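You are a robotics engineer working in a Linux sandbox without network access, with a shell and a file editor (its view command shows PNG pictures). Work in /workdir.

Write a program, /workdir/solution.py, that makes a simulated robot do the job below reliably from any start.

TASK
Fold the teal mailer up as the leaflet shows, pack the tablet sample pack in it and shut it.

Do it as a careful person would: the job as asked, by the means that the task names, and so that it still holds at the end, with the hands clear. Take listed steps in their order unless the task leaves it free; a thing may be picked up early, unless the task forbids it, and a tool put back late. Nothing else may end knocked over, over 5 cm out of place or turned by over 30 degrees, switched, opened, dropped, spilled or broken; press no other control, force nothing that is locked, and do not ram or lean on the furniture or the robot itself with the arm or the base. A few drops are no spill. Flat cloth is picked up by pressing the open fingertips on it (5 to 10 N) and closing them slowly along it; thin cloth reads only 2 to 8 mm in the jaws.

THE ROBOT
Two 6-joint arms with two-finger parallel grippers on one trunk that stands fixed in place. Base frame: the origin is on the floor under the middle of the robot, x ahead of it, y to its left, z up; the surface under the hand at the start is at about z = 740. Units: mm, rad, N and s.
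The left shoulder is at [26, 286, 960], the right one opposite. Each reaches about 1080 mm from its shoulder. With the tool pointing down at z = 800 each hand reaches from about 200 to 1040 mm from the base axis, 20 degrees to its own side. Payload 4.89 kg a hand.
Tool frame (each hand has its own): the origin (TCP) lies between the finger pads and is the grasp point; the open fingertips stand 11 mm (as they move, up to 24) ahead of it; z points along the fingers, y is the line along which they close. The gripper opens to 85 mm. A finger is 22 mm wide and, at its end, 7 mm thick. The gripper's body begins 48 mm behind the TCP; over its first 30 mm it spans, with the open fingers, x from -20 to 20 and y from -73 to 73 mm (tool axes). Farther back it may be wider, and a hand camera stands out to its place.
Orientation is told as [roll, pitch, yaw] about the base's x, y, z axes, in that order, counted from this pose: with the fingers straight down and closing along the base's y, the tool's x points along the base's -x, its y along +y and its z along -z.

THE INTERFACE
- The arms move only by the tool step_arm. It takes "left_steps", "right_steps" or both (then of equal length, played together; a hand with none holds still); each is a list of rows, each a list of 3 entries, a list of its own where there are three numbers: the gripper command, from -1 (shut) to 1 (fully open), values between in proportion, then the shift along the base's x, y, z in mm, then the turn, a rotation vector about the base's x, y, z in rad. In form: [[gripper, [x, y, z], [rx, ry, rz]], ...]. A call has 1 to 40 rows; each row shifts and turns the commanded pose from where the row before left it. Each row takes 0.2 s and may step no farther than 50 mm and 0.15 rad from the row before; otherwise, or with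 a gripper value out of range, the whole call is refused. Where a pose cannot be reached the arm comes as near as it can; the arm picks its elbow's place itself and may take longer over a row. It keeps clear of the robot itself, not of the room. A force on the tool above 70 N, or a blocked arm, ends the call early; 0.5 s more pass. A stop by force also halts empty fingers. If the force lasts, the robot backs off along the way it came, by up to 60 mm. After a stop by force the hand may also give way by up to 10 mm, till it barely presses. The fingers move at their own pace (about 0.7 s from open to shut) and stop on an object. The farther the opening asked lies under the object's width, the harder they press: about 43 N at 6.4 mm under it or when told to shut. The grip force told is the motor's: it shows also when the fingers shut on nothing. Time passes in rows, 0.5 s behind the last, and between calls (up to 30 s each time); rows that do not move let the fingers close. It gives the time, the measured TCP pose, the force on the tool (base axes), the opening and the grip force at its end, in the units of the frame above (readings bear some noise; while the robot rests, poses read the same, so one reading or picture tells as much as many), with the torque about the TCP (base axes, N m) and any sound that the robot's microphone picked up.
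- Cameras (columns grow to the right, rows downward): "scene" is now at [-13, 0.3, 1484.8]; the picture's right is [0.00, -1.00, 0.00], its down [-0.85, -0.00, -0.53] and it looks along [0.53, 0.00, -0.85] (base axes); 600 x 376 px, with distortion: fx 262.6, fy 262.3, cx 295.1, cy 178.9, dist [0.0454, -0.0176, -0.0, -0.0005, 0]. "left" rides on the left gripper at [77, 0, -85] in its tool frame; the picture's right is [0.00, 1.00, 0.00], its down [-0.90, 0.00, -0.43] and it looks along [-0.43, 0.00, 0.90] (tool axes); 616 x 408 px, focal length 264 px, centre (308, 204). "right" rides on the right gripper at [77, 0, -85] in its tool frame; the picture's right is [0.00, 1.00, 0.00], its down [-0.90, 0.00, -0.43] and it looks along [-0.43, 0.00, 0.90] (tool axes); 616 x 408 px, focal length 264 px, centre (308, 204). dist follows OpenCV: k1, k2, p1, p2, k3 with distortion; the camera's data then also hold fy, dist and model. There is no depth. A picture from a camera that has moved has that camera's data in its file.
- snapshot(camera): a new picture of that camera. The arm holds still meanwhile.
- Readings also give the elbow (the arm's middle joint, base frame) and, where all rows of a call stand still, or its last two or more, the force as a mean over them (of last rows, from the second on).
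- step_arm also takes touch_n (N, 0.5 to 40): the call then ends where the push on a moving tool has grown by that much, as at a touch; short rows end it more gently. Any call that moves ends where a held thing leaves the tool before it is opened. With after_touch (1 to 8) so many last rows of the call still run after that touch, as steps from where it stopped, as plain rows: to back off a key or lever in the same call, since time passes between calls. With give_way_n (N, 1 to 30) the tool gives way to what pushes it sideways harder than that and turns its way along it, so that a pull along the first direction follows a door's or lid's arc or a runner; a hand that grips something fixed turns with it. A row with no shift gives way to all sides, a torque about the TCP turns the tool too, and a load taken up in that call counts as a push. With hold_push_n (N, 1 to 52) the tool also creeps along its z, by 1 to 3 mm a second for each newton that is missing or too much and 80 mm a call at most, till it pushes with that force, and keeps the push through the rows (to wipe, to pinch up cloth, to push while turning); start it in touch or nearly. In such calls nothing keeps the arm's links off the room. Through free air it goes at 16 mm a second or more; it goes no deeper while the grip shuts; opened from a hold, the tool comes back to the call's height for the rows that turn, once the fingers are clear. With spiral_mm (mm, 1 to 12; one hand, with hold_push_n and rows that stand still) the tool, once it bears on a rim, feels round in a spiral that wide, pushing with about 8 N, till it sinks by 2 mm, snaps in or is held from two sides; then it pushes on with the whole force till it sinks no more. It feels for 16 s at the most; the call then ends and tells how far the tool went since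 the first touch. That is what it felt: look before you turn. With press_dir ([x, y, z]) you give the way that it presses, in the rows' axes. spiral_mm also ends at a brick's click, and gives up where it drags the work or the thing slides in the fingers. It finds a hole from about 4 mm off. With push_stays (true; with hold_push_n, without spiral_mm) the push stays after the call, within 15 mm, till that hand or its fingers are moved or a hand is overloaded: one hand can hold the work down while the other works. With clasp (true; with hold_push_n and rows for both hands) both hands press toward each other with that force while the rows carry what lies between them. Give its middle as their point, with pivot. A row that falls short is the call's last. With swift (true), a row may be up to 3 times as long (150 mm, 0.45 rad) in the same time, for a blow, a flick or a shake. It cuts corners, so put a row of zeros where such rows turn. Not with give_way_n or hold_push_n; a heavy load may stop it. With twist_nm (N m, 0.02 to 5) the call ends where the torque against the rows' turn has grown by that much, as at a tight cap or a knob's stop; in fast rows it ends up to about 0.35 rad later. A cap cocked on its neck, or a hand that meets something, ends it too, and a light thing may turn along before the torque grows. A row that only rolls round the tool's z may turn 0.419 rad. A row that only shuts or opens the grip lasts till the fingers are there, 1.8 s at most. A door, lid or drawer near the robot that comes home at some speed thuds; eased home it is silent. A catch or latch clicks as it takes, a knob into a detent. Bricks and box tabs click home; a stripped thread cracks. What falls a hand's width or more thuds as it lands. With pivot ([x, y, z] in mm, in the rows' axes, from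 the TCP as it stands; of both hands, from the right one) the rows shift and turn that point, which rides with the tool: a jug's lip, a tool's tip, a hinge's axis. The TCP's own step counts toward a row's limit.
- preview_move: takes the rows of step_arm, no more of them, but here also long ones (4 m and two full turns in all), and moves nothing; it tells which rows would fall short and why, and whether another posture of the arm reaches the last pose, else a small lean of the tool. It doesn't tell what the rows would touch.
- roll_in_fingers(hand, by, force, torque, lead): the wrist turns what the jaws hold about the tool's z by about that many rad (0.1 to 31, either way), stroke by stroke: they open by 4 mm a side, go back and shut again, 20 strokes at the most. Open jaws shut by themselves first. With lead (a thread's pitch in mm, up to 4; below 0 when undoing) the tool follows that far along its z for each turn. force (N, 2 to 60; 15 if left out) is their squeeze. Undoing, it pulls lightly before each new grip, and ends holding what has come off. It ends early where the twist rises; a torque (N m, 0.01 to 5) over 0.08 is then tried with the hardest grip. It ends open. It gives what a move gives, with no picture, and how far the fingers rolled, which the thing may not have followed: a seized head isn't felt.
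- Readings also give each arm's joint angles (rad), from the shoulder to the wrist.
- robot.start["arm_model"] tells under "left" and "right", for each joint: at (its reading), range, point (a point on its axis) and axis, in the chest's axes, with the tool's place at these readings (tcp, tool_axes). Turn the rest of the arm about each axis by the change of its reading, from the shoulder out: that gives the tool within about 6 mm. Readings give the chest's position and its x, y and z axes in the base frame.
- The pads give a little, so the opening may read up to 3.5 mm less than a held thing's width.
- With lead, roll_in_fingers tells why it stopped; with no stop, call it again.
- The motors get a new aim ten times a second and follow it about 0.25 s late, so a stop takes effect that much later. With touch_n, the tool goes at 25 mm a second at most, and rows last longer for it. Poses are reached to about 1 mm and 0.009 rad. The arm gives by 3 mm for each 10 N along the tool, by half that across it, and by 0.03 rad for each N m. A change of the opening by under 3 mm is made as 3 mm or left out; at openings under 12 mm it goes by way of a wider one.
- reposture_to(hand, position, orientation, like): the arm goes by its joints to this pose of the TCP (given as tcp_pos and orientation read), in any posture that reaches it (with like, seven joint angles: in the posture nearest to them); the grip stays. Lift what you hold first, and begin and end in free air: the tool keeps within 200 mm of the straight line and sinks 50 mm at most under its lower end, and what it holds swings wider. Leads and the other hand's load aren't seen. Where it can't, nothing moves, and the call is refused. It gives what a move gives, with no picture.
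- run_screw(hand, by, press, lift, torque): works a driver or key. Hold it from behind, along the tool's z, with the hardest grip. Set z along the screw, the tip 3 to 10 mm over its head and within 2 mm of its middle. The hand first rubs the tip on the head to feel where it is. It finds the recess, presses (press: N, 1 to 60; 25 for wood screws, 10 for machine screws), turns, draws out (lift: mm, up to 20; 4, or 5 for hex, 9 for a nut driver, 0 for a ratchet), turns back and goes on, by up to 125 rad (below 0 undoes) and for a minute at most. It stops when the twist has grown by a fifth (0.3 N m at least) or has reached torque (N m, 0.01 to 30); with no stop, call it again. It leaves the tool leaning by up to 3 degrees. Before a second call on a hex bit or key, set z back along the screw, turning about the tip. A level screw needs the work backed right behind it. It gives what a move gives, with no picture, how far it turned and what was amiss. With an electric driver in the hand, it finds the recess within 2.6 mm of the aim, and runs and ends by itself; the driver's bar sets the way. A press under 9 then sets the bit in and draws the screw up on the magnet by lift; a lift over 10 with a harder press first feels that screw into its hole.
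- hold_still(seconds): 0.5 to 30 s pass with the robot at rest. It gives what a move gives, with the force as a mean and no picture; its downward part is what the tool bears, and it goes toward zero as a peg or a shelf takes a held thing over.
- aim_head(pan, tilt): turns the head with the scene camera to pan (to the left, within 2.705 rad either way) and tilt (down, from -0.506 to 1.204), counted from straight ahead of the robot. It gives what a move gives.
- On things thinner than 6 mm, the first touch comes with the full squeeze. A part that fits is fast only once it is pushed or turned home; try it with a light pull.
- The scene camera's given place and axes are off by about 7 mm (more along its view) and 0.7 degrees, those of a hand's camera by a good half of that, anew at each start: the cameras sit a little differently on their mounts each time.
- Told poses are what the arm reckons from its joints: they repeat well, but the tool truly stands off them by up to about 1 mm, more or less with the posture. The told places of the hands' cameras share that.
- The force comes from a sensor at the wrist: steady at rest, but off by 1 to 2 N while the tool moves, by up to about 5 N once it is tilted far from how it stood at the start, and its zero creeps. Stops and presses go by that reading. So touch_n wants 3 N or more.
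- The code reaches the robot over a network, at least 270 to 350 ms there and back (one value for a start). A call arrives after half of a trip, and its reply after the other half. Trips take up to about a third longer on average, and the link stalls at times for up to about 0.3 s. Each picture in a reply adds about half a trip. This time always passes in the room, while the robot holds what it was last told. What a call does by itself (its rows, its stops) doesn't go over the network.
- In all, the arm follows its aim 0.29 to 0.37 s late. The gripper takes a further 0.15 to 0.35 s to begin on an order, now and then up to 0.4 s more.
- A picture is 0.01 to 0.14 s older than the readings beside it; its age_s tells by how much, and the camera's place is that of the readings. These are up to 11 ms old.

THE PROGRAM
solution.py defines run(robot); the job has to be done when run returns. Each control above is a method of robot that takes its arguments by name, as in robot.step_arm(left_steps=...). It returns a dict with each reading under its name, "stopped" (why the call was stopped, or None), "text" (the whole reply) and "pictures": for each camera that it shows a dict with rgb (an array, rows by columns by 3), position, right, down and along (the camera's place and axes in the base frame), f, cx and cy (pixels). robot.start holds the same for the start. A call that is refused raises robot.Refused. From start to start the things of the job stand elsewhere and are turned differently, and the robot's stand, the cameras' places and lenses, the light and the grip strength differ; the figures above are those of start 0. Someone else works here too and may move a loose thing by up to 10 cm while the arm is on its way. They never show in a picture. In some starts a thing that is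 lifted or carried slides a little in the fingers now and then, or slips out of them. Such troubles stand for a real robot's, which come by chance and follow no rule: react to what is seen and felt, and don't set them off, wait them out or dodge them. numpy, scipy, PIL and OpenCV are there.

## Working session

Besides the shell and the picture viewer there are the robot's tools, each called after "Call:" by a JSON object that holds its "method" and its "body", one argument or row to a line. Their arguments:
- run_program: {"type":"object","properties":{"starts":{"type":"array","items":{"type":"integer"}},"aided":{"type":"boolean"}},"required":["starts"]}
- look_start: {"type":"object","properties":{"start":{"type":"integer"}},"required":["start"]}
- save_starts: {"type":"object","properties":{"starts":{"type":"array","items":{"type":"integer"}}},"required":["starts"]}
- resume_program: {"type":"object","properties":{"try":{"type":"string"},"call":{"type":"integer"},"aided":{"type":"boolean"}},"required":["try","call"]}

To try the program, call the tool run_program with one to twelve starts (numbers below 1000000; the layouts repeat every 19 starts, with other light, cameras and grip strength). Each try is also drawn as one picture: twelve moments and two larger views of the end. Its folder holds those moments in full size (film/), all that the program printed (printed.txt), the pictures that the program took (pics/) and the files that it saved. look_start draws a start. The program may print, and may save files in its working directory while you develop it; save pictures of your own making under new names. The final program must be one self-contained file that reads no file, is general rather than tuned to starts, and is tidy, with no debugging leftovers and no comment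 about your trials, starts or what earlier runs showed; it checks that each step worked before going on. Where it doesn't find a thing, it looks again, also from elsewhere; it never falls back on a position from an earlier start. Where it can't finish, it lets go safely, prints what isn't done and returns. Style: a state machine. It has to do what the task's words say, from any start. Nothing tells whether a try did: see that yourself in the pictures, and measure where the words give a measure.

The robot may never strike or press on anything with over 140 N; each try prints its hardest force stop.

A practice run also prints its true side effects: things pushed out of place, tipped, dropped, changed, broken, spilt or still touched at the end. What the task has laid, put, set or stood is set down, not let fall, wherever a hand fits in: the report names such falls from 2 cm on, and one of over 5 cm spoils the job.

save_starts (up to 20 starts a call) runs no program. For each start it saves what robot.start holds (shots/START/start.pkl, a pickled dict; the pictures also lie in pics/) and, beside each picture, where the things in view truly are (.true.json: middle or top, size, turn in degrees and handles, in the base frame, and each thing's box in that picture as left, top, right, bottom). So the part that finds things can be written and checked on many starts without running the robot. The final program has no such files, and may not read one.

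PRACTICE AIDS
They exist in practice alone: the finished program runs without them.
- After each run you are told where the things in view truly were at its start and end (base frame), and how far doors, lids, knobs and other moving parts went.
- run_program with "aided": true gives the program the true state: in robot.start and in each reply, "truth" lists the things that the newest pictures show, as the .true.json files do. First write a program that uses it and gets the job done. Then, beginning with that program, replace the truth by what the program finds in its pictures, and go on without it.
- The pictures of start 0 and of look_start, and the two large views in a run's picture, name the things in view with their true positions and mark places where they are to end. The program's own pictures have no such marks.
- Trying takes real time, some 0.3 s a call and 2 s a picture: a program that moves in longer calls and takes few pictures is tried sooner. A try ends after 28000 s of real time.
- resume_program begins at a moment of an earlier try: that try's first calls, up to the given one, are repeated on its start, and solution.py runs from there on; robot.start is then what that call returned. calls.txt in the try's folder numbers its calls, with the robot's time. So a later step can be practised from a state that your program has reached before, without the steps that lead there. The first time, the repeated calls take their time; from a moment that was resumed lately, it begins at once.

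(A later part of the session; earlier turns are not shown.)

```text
truly, parts that move: teal mailer left lid wing turns from 90 (shut) to 0 (open) degrees: 0 at the start, 0 to 166.7 on the way, 96.1 at the end; teal mailer tuck flap turns from 90 (shut) to 0 (open) degrees: -0 at the start, -0 to 111.7 on the way, 88.1 at the end; teal mailer left back ear turns from 90 (shut) to 0 (open) degrees: 0 at the start, -65.5 to 151.4 on the way, 89.5 at the end; teal mailer lid turns from 90 (shut) to 0 (open) degrees: -0 at the start, -18.9 to 91.4 on the way, 91.4 at the end; teal mailer left inner wall turns from 90 (shut) to 0 (open) degrees: 0 at the start, 0 to 109.3 on the way, 86.7 at the end; teal mailer left front ear turns from 90 (shut) to 0 (open) degrees: -0 at the start, -24.8 to 153.1 on the way, 89.5 at the end; teal mailer left wall top turns from 90 (shut) to 0 (open) degrees: 0 at the start, -0.7 to 98.1 on the way, 92.5 at the end; teal mailer back wall turns from 90 (shut) to 0 (open) degrees: -0 at the start, -0.1 to 158.4 on the way, 91 at the end
Step 'park_pack': stopped in row 7 (left hand): the held thing left the tool; the commanded pose is now the measured one.
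The mailer is folded, packed and shut.

start 3024: the program ran to its end; ended at 580 s after 256 calls; force stops 0; side effects: none; picture: runs/051_start3024/film.png
truly, at the start (base frame, mm): teal mailer middle [708.0, -123.0, 741.0], turned -41.0 degrees; tablet sample pack middle [656.0, 158.0, 754.0], turned -104.0 degrees; teal mailer inside top [710.0, -120.0, 743.0], turned -41.0 degrees; teal mailer front wall middle [652.0, -186.0, 741.0], turned to 0.0 degrees (shut 90.0, open 0.0); teal mailer left front ear middle [567.0, -109.0, 741.0], turned to -0.0 degrees (shut 90.0, open 0.0); teal mailer right front ear middle [739.0, -261.0, 741.0], turned to -0.0 degrees (shut 90.0, open 0.0); mailer leaflet middle [906.0, 225.0, 873.0], turned -38.0 degrees; teal mailer left lid wing middle [742.0, 70.0, 741.0], turned to 0.0 degrees (shut 90.0, open 0.0); teal mailer left back ear middle [676.0, 15.0, 741.0], turned to 0.0 degrees (shut 90.0, open 0.0); teal mailer left inner wall middle [571.0, -3.0, 741.0], turned to 0.0 degrees (shut 90.0, open 0.0); teal mailer left wall top middle [594.0, -23.0, 741.0], turned to 0.0 degrees (shut 90.0, open 0.0); teal mailer left outer wall middle [617.0, -43.0, 741.0], turned to -0.0 degrees (shut 90.0, open 0.0); teal mailer right outer wall middle [799.0, -203.0, 741.0], turned to -0.0 degrees (shut 90.0, open 0.0); teal mailer right wall top middle [822.0, -224.0, 741.0], turned to 0.0 degrees (shut 90.0, open 0.0); teal mailer lid middle [818.0, 2.0, 741.0], turned to -0.0 degrees (shut 90.0, open 0.0); teal mailer tuck flap middle [870.0, 61.0, 741.0], turned to -0.0 degrees (shut 90.0, open 0.0)
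truly, at the end (base frame, mm): teal mailer left wall top middle [562.0, 10.0, 796.0], turned to 92.0 degrees (shut 90.0, open 0.0); teal mailer right wall top middle [674.0, -132.0, 796.0], turned to 93.5 degrees (shut 90.0, open 0.0); teal mailer left outer wall middle [560.0, 13.0, 769.0], turned to 89.5 degrees (shut 90.0, open 0.0); teal mailer right outer wall middle [676.0, -134.0, 769.0], turned to 89.5 degrees (shut 90.0, open 0.0); teal mailer left inner wall middle [565.0, 7.0, 769.0], turned to 87.2 degrees (shut 90.0, open 0.0); teal mailer left lid wing middle [568.0, 3.0, 774.0], turned to 93.3 degrees (shut 90.0, open 0.0); teal mailer right inner wall middle [672.0, -129.0, 769.0], turned to 85.7 degrees (shut 90.0, open 0.0); teal mailer right lid wing middle [668.0, -124.0, 774.0], turned to 94.0 degrees (shut 90.0, open 0.0); teal mailer lid middle [618.0, -61.0, 794.0], turned to 91.0 degrees (shut 90.0, open 0.0); teal mailer front wall middle [573.0, -96.0, 769.0], turned to 89.1 degrees (shut 90.0, open 0.0); teal mailer tuck flap middle [576.0, -94.0, 768.0], turned to 88.5 degrees (shut 90.0, open 0.0); teal mailer back wall middle [662.0, -26.0, 769.0], turned to 91.3 degrees (shut 90.0, open 0.0); green plug middle [944.0, -392.0, 747.0], turned 45.0 degrees; yellow plug middle [1000.0, -336.0, 747.0], turned 45.0 degrees; blue plug middle [946.0, -451.0, 747.0], turned 45.0 degrees; red plug middle [1003.0, -395.0, 747.0], turned 45.0 degrees
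truly, parts that move: teal mailer front wall turns from 90 (shut) to 0 (open) degrees: 0 at the start, 0 to 141.2 on the way, 89.1 at the end; teal mailer left front ear turns from 90 (shut) to 0 (open) degrees: -0 at the start, -13.5 to 149.2 on the way, 89.5 at the end; teal mailer right front ear turns from 90 (shut) to 0 (open) degrees: -0 at the start, -13.5 to 151.2 on the way, 89.5 at the end; teal mailer left lid wing turns from 90 (shut) to 0 (open) degrees: 0 at the start, 0 to 162 on the way, 93.3 at the end; teal mailer left back ear turns from 90 (shut) to 0 (open) degrees: 0 at the start, -48.5 to 145.9 on the way, 89.4 at the end; teal mailer left inner wall turns from 90 (shut) to 0 (open) degrees: 0 at the start, 0 to 109.4 on the way, 87.2 at the end; teal mailer left wall top turns from 90 (shut) to 0 (open) degrees: 0 at the start, 0 to 98.1 on the way, 92 at the end; teal mailer left outer wall turns from 90 (shut) to 0 (open) degrees: -0 at the start, -0 to 90.5 on the way, 89.5 at the end
The mailer is folded, packed and shut.
```

```bash
cd /workdir && cmp solution.py tmp/final_v3.py && echo same && wc -l solution.py && ls -d runs/051* && ls runs/051_start3011 runs/051_start3011/film && cat tmp/mosaic.py
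```

```text
same
1620 solution.py
runs/051_start3003
runs/051_start3005
runs/051_start3009
runs/051_start3011
runs/051_start3012
runs/051_start3013
runs/051_start3015
runs/051_start3018
runs/051_start3023
runs/051_start3024
runs/051_start3027
runs/051_start3046
runs/051_start3011:
calls.txt
film
film.png
pics
printed.txt
solution.py

runs/051_start3011/film:
00_0s.png
01_38s.png
02_80s.png
03_115s.png
04_172s.png
05_229s.png
06_315s.png
07_355s.png
08_412s.png
09_447s.png
10_499s.png
11_561s.png
import sys,cv2,numpy as np
out=sys.argv[1]; ims=[cv2.resize(cv2.imread(p),(616,400)) for p in sys.argv[2:]]
while len(ims)%3: ims.append(np.zeros_like(ims[0]))
cv2.imwrite(out,np.vstack([np.hstack(ims[i:i+3]) for i in range(0,len(ims),3)]))
```

```bash
cd /workdir && grep -n -i -E "truth|aided|open\(|pickle|imwrite|\.save\(|debug|start [0-9]|trial|earlier run" solution.py; echo ---; for d in runs/051*; do echo "== $d"; tail -n 6 $d/printed.txt; done
```

```text
994:        def agreement(trial):
995:            faces, (found, missing) = self.model.faces(trial), self.support(views, trial, 4)
999:        evidence, trials = [mailer_evidence(view.rgb) for view in views], np.tile(state, (len(options), 1))
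1000:        trials[:, [self.model.slot(name) for name in names]] = np.reshape(options, (len(options), -1))
1001:        return max(trials, key=agreement)
---
== runs/051_start3003
The mailer is folded, packed and shut.
== runs/051_start3005
The mailer is folded, packed and shut.
== runs/051_start3009
The mailer is folded, packed and shut.
== runs/051_start3011
The mailer is folded, packed and shut.
== runs/051_start3012
The mailer is folded, packed and shut.
== runs/051_start3013
The mailer is folded, packed and shut.
== runs/051_start3015
Step 'park_pack': the pack is not between the fingers.
The mailer is folded, packed and shut.
== runs/051_start3018
The mailer is folded, packed and shut.
== runs/051_start3023
Step 'park_pack': stopped in row 7 (left hand): the held thing left the tool; the commanded pose is now the measured one.
The mailer is folded, packed and shut.
== runs/051_start3024
The mailer is folded, packed and shut.
== runs/051_start3027
The mailer is folded, packed and shut.
== runs/051_start3046
The mailer is folded, packed and shut.
```

```bash
cd /workdir && python tmp/mosaic.py tmp/m051_end.png $(for d in runs/051*; do ls $d/film/11_*; done) && python tmp/mosaic.py tmp/m051_08.png $(for d in runs/051*; do ls $d/film/08_*; done) && for d in runs/051*; do cmp $d/solution.py solution.py && echo ok $d; done
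```

```text
ok runs/051_start3003
ok runs/051_start3005
ok runs/051_start3009
ok runs/051_start3011
ok runs/051_start3012
ok runs/051_start3013
ok runs/051_start3015
ok runs/051_start3018
ok runs/051_start3023
ok runs/051_start3024
ok runs/051_start3027
ok runs/051_start3046
```

View /workdir/runs/051_start3011/film.png

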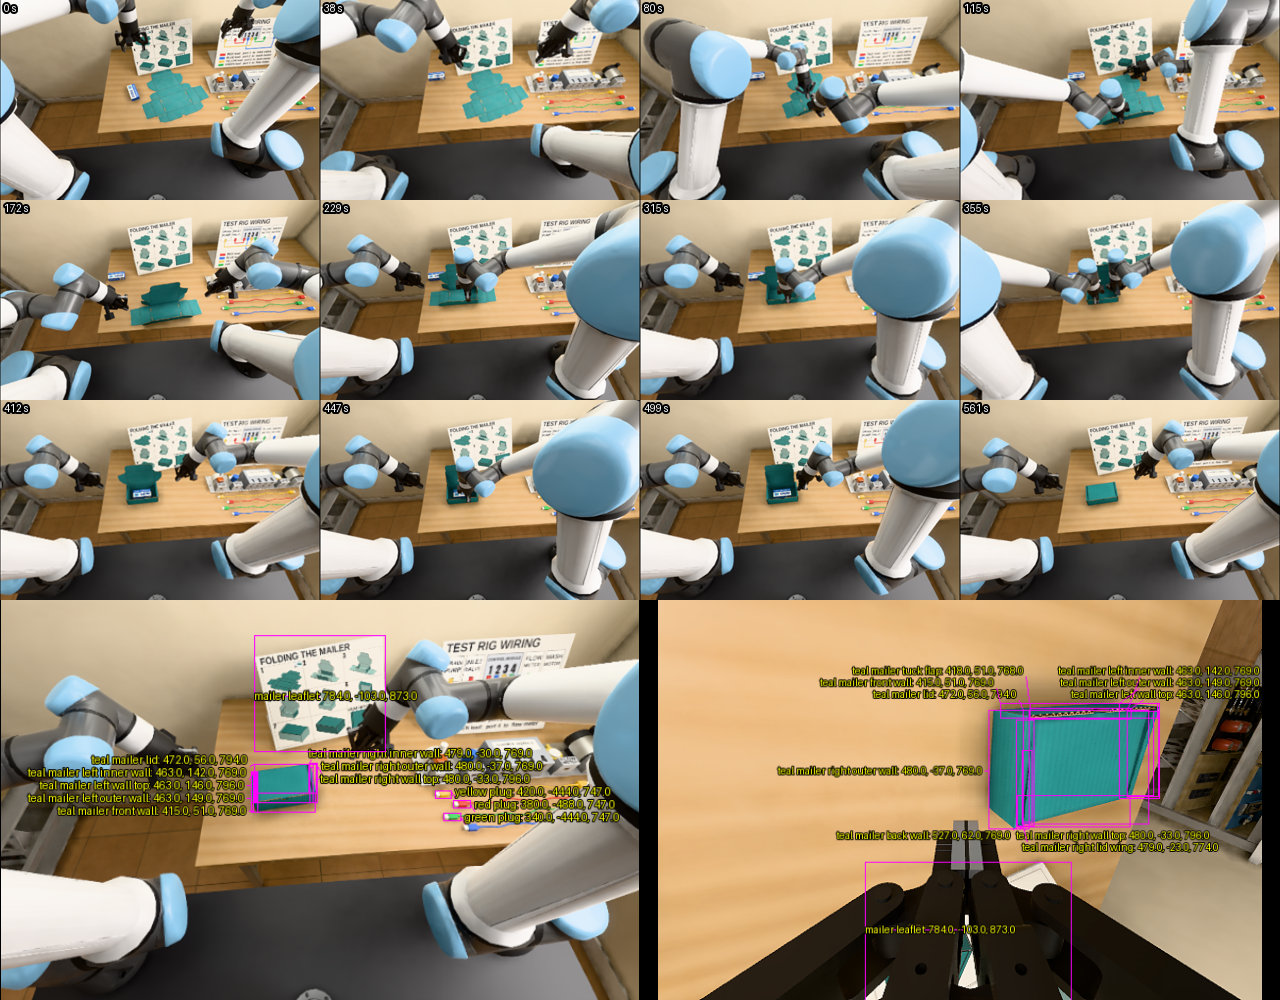

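View /workdir/tmp/m051_end.png

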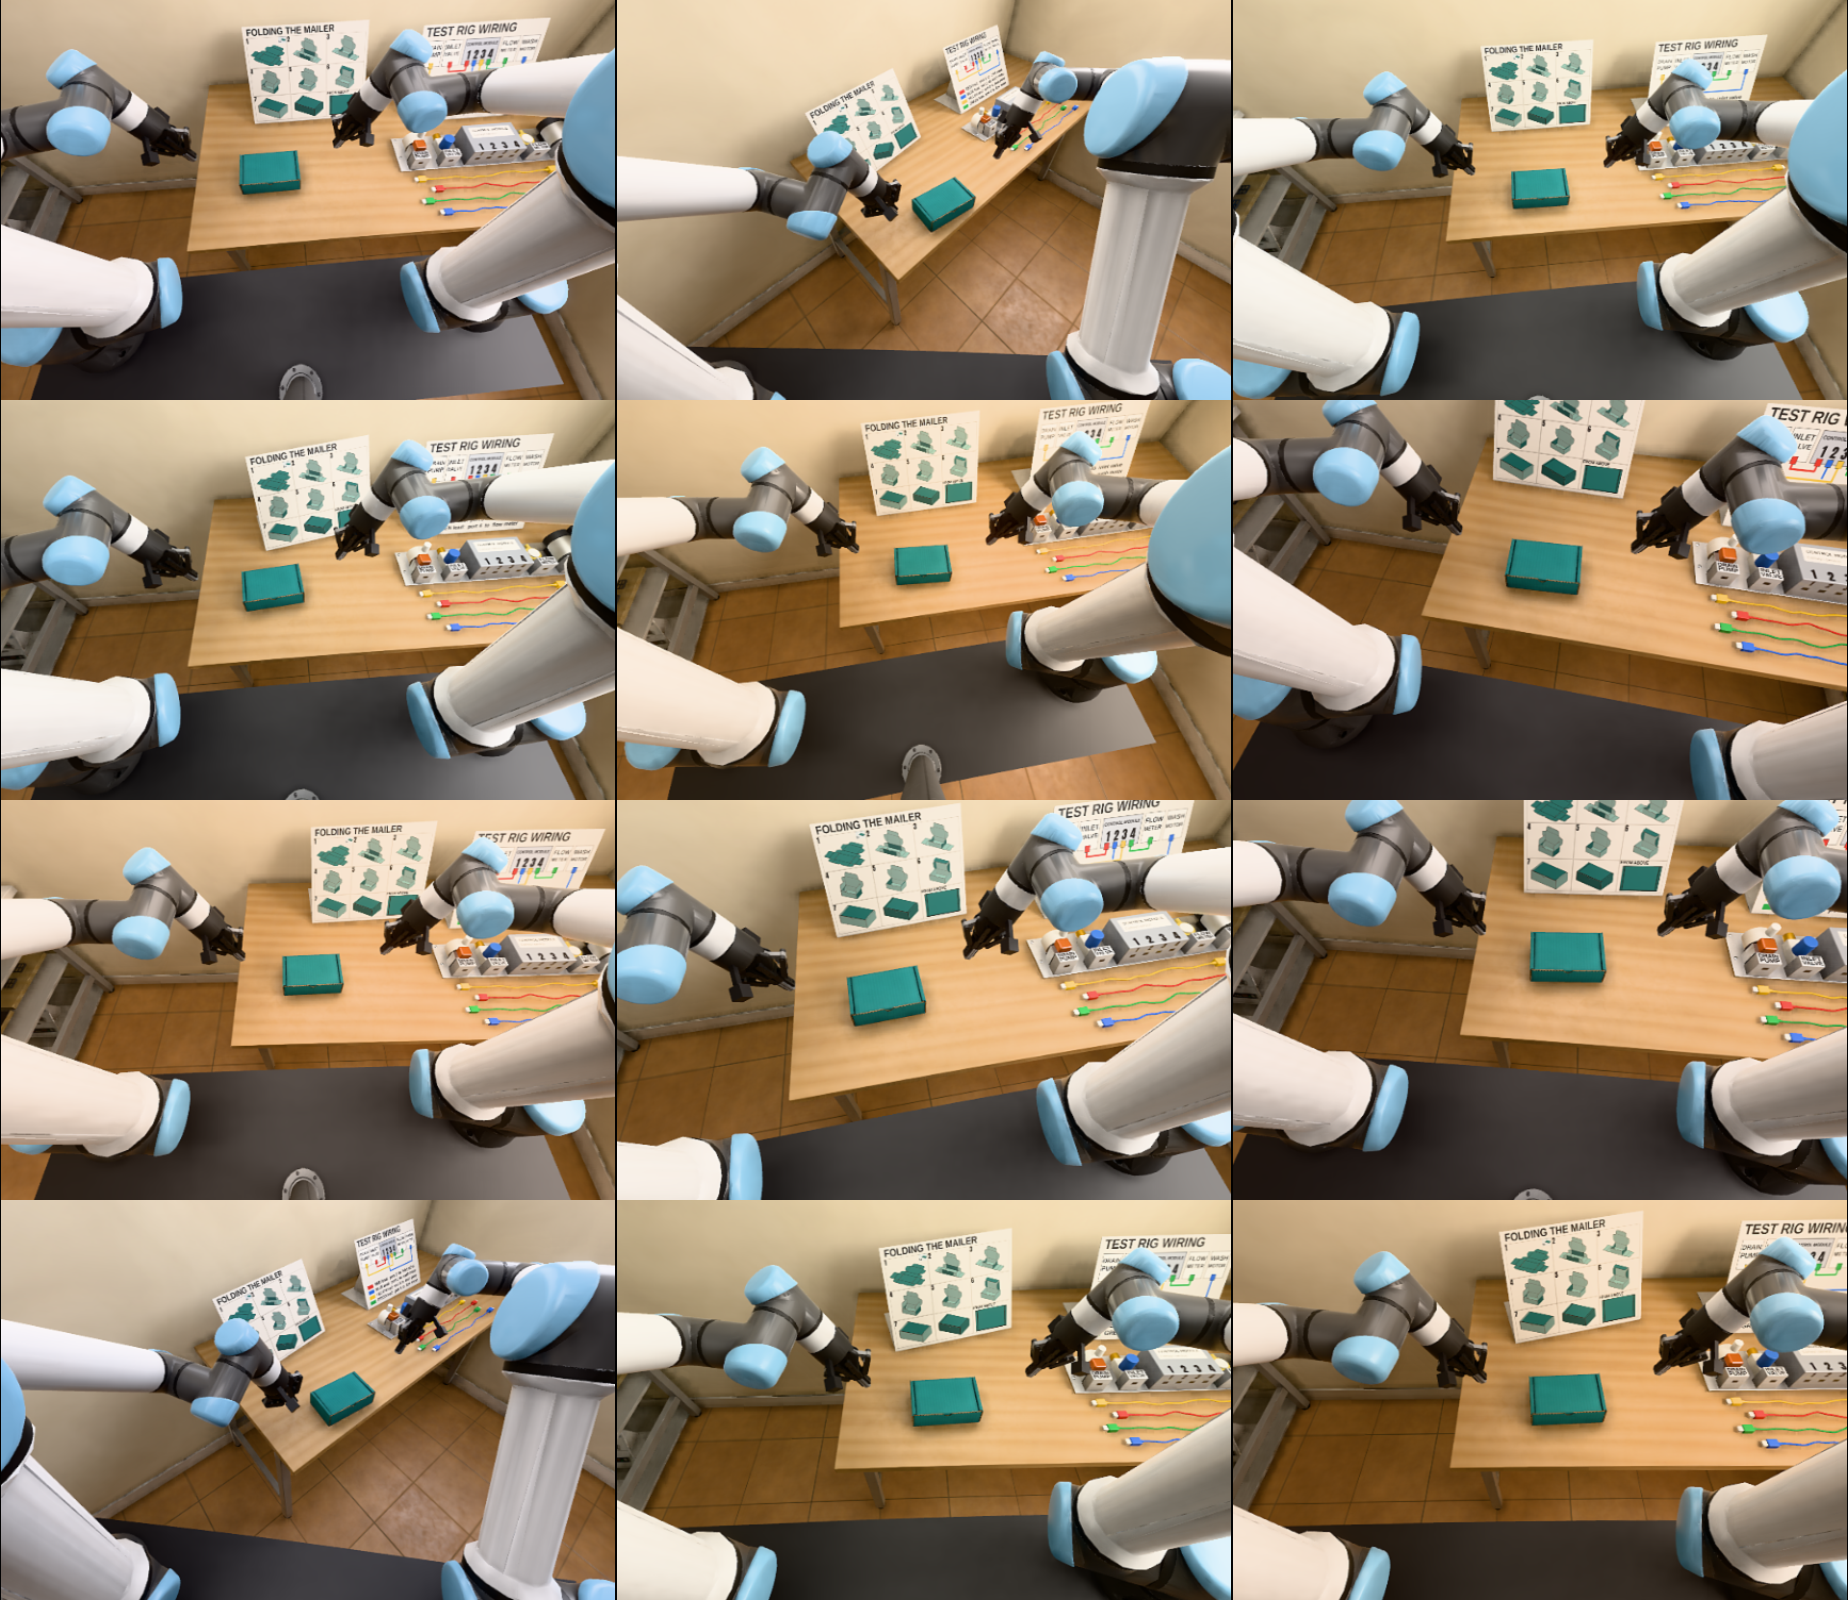

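View /workdir/tmp/m051_08.png

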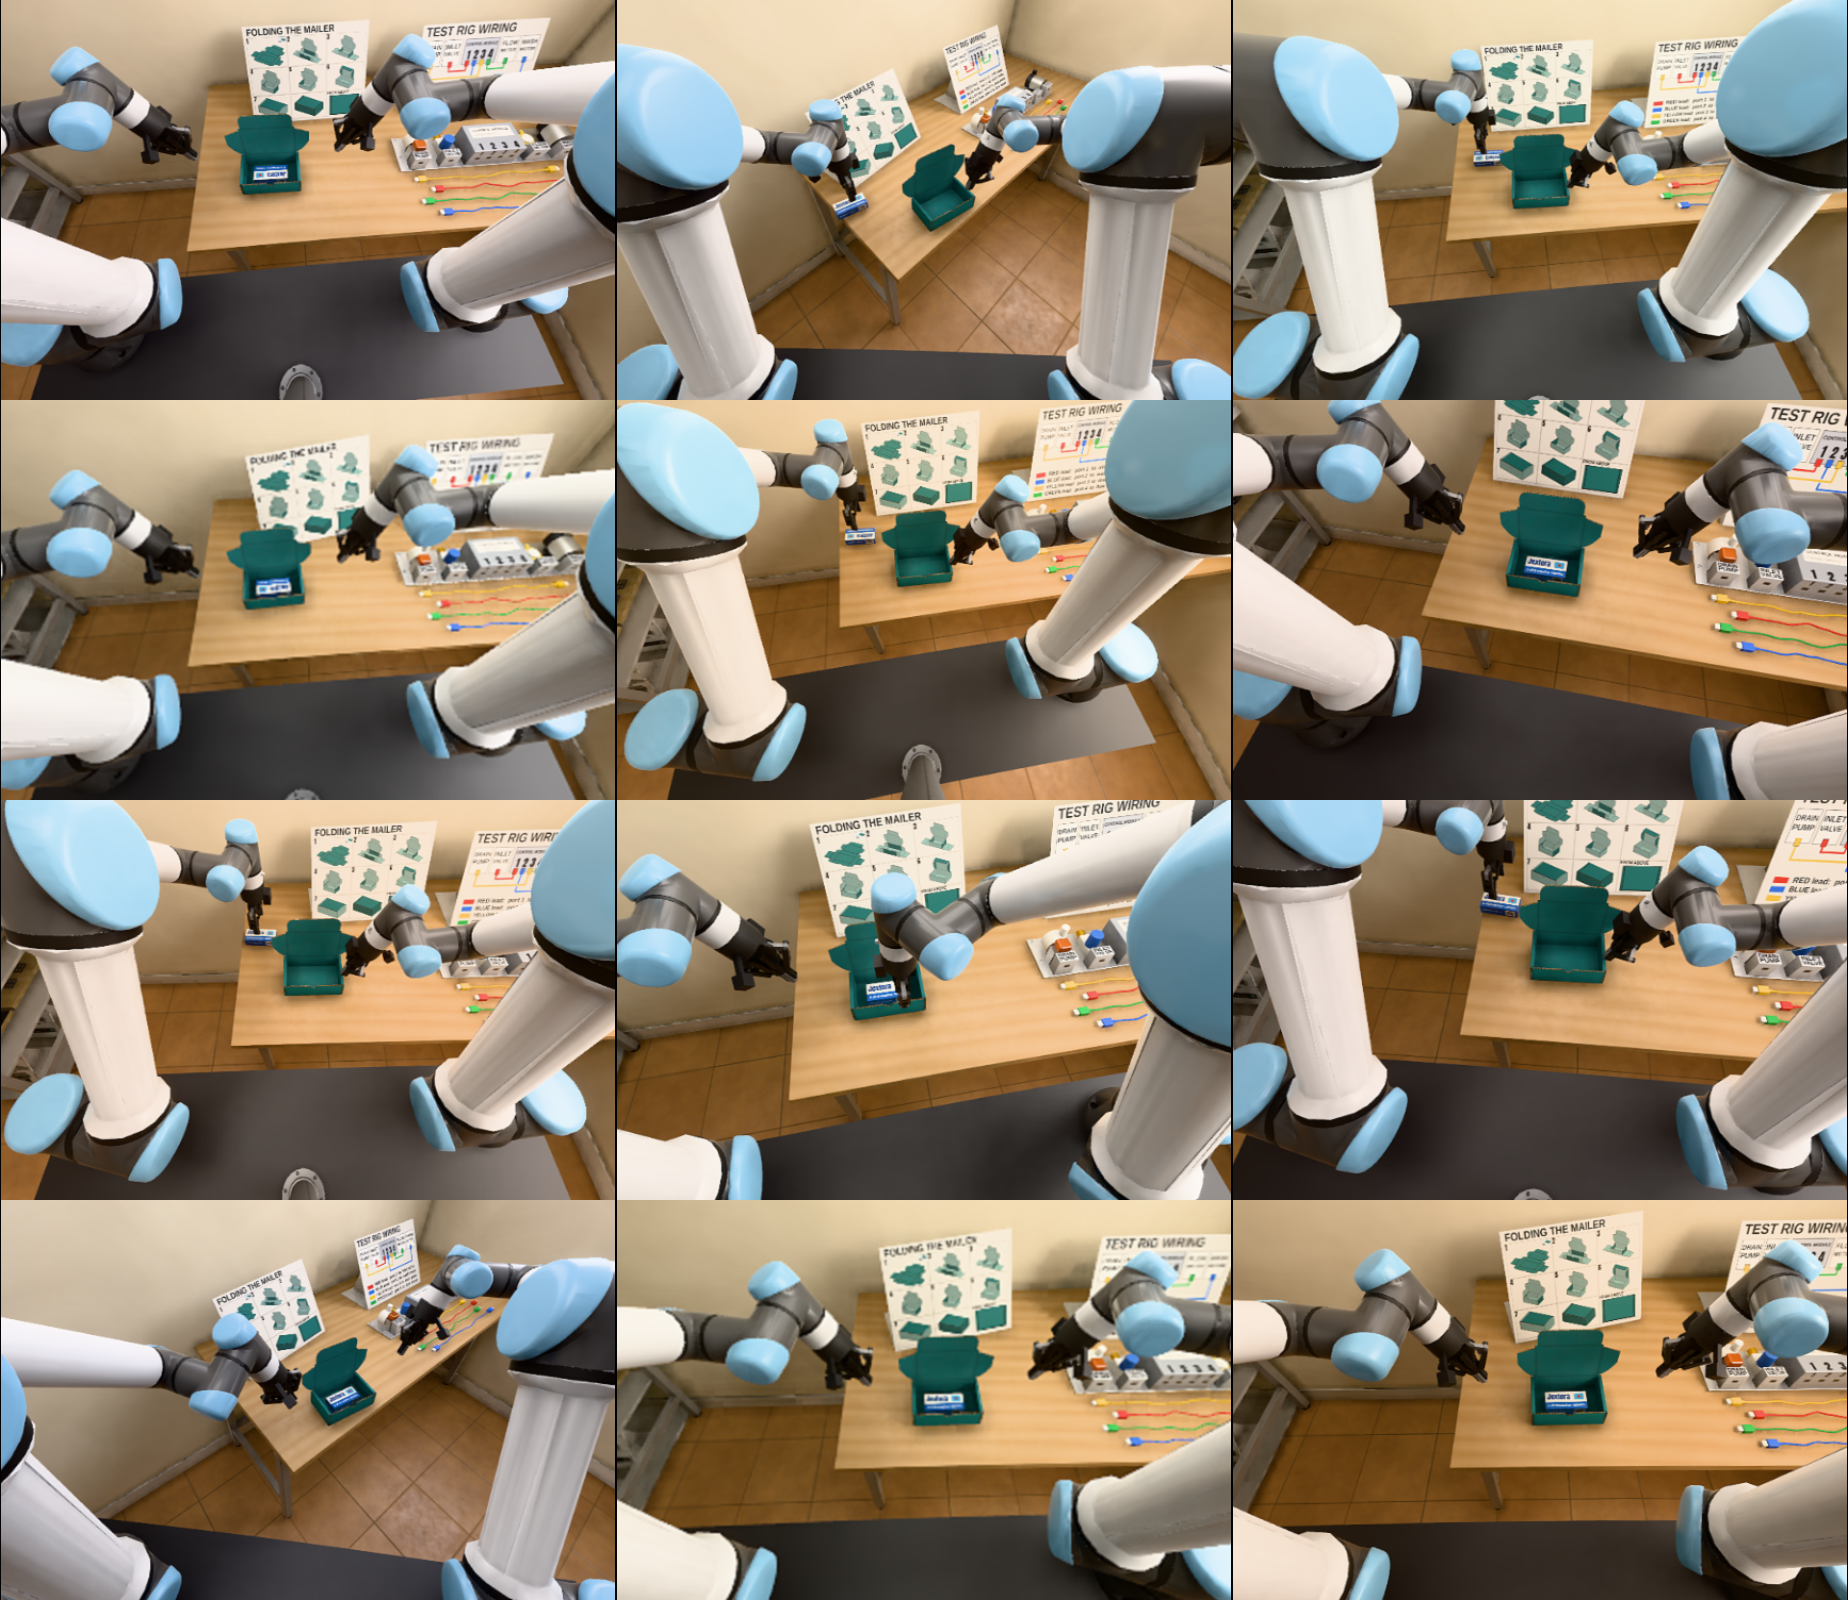

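```bash
cd /workdir && python tmp/mosaic.py tmp/m051_five.png $(for s in 3005 3009 3012 3015 3023; do ls runs/051_start$s/film/09_* runs/051_start$s/film/10_*; done)
```

```text
(no output)
```

View /workdir/tmp/m051_five.png

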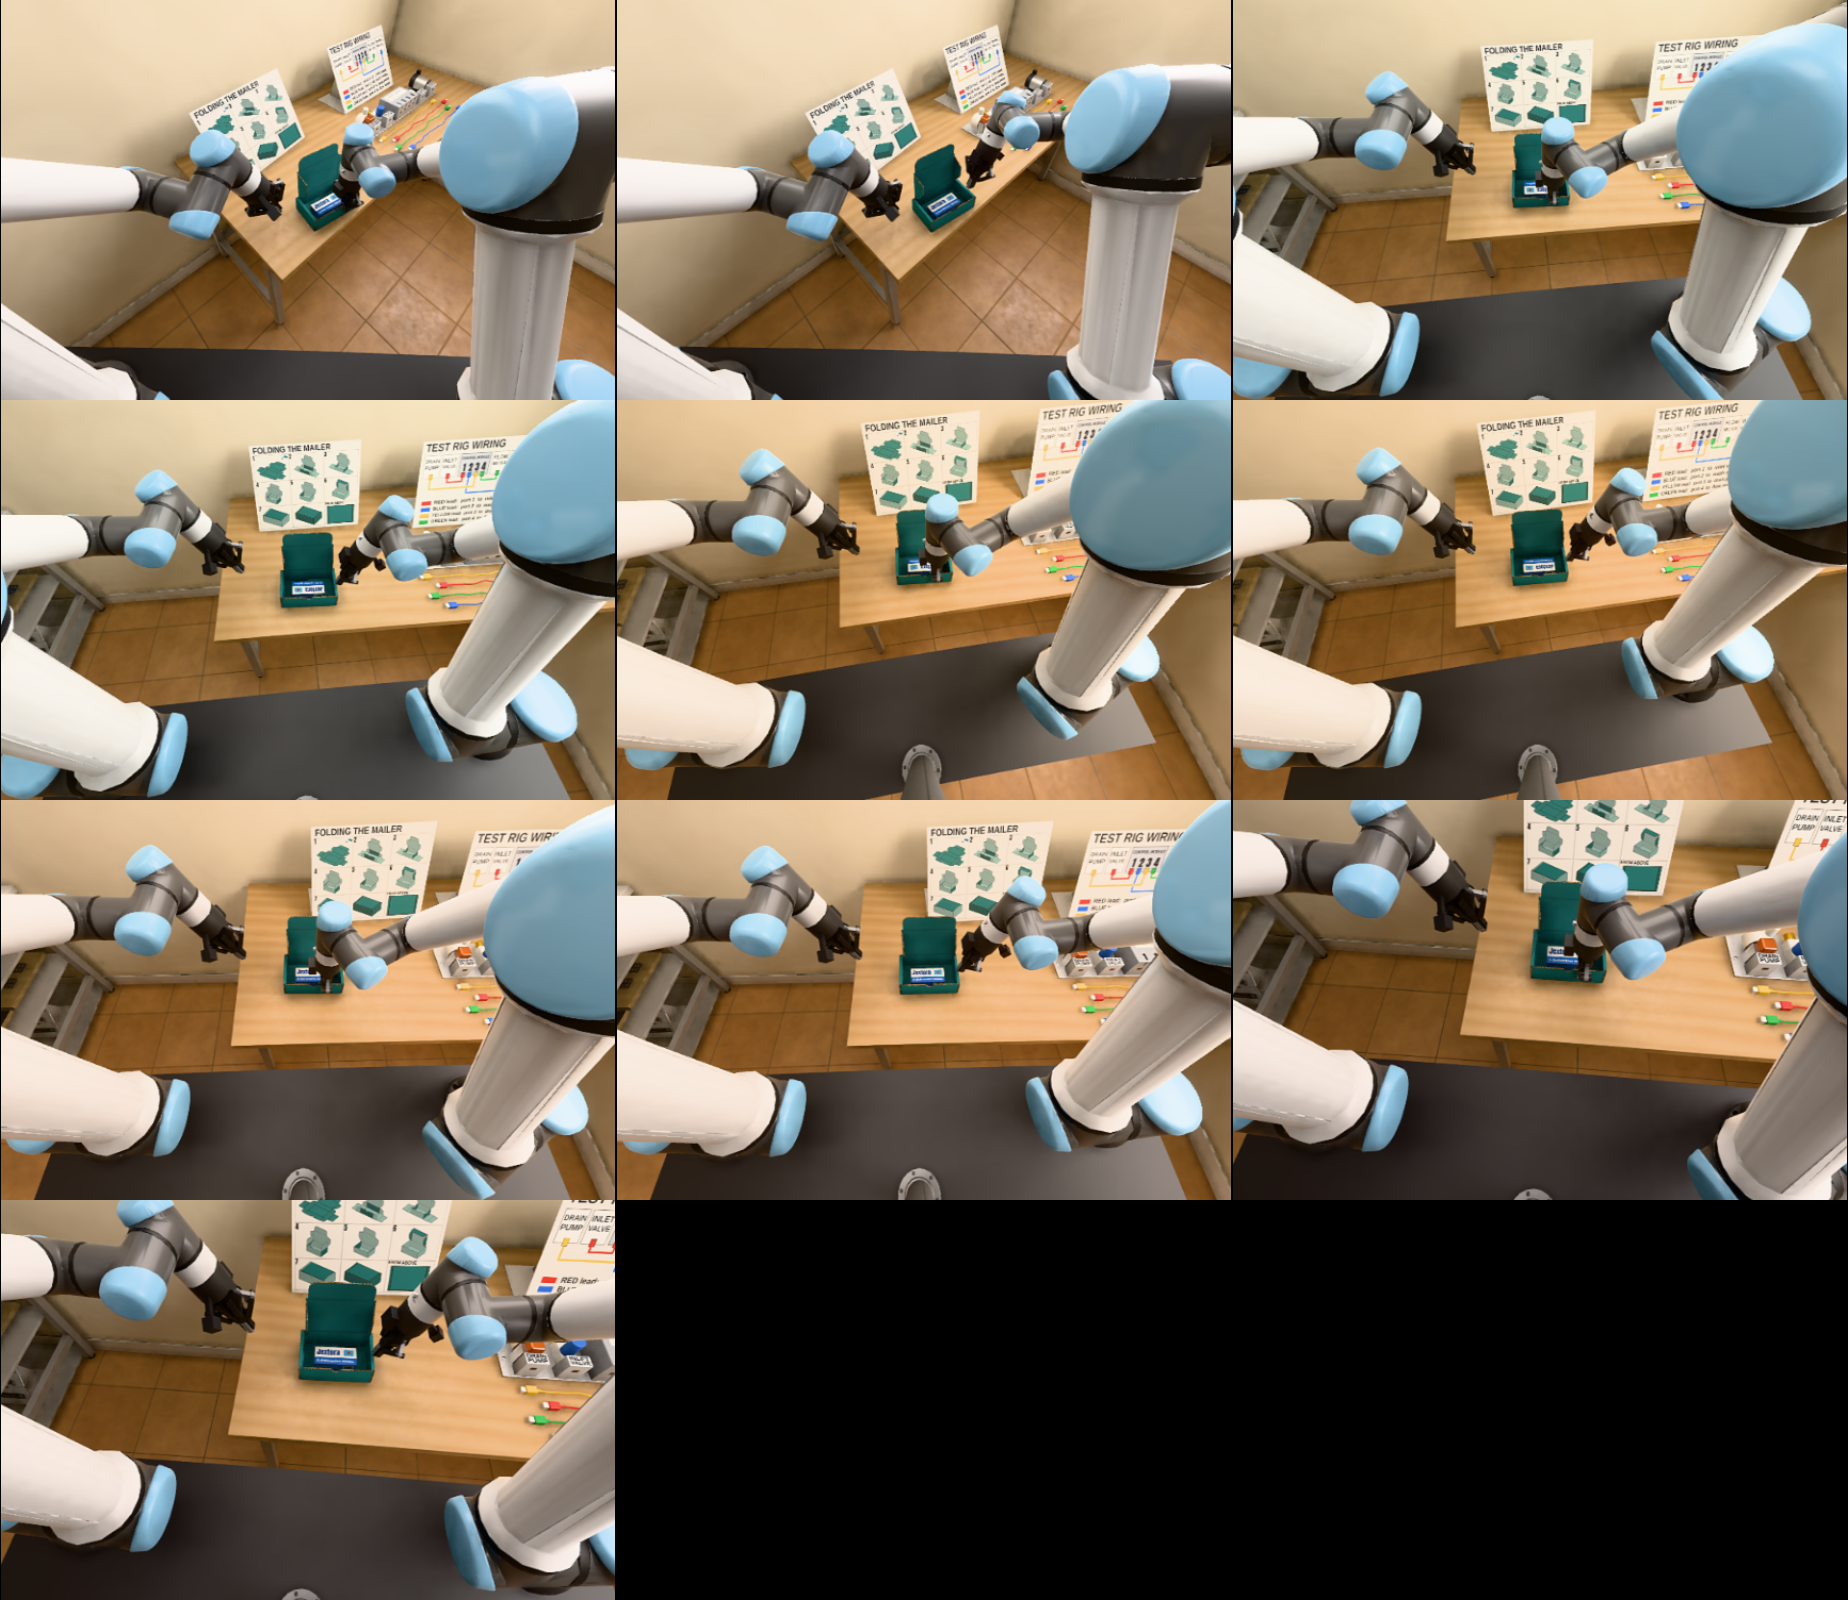

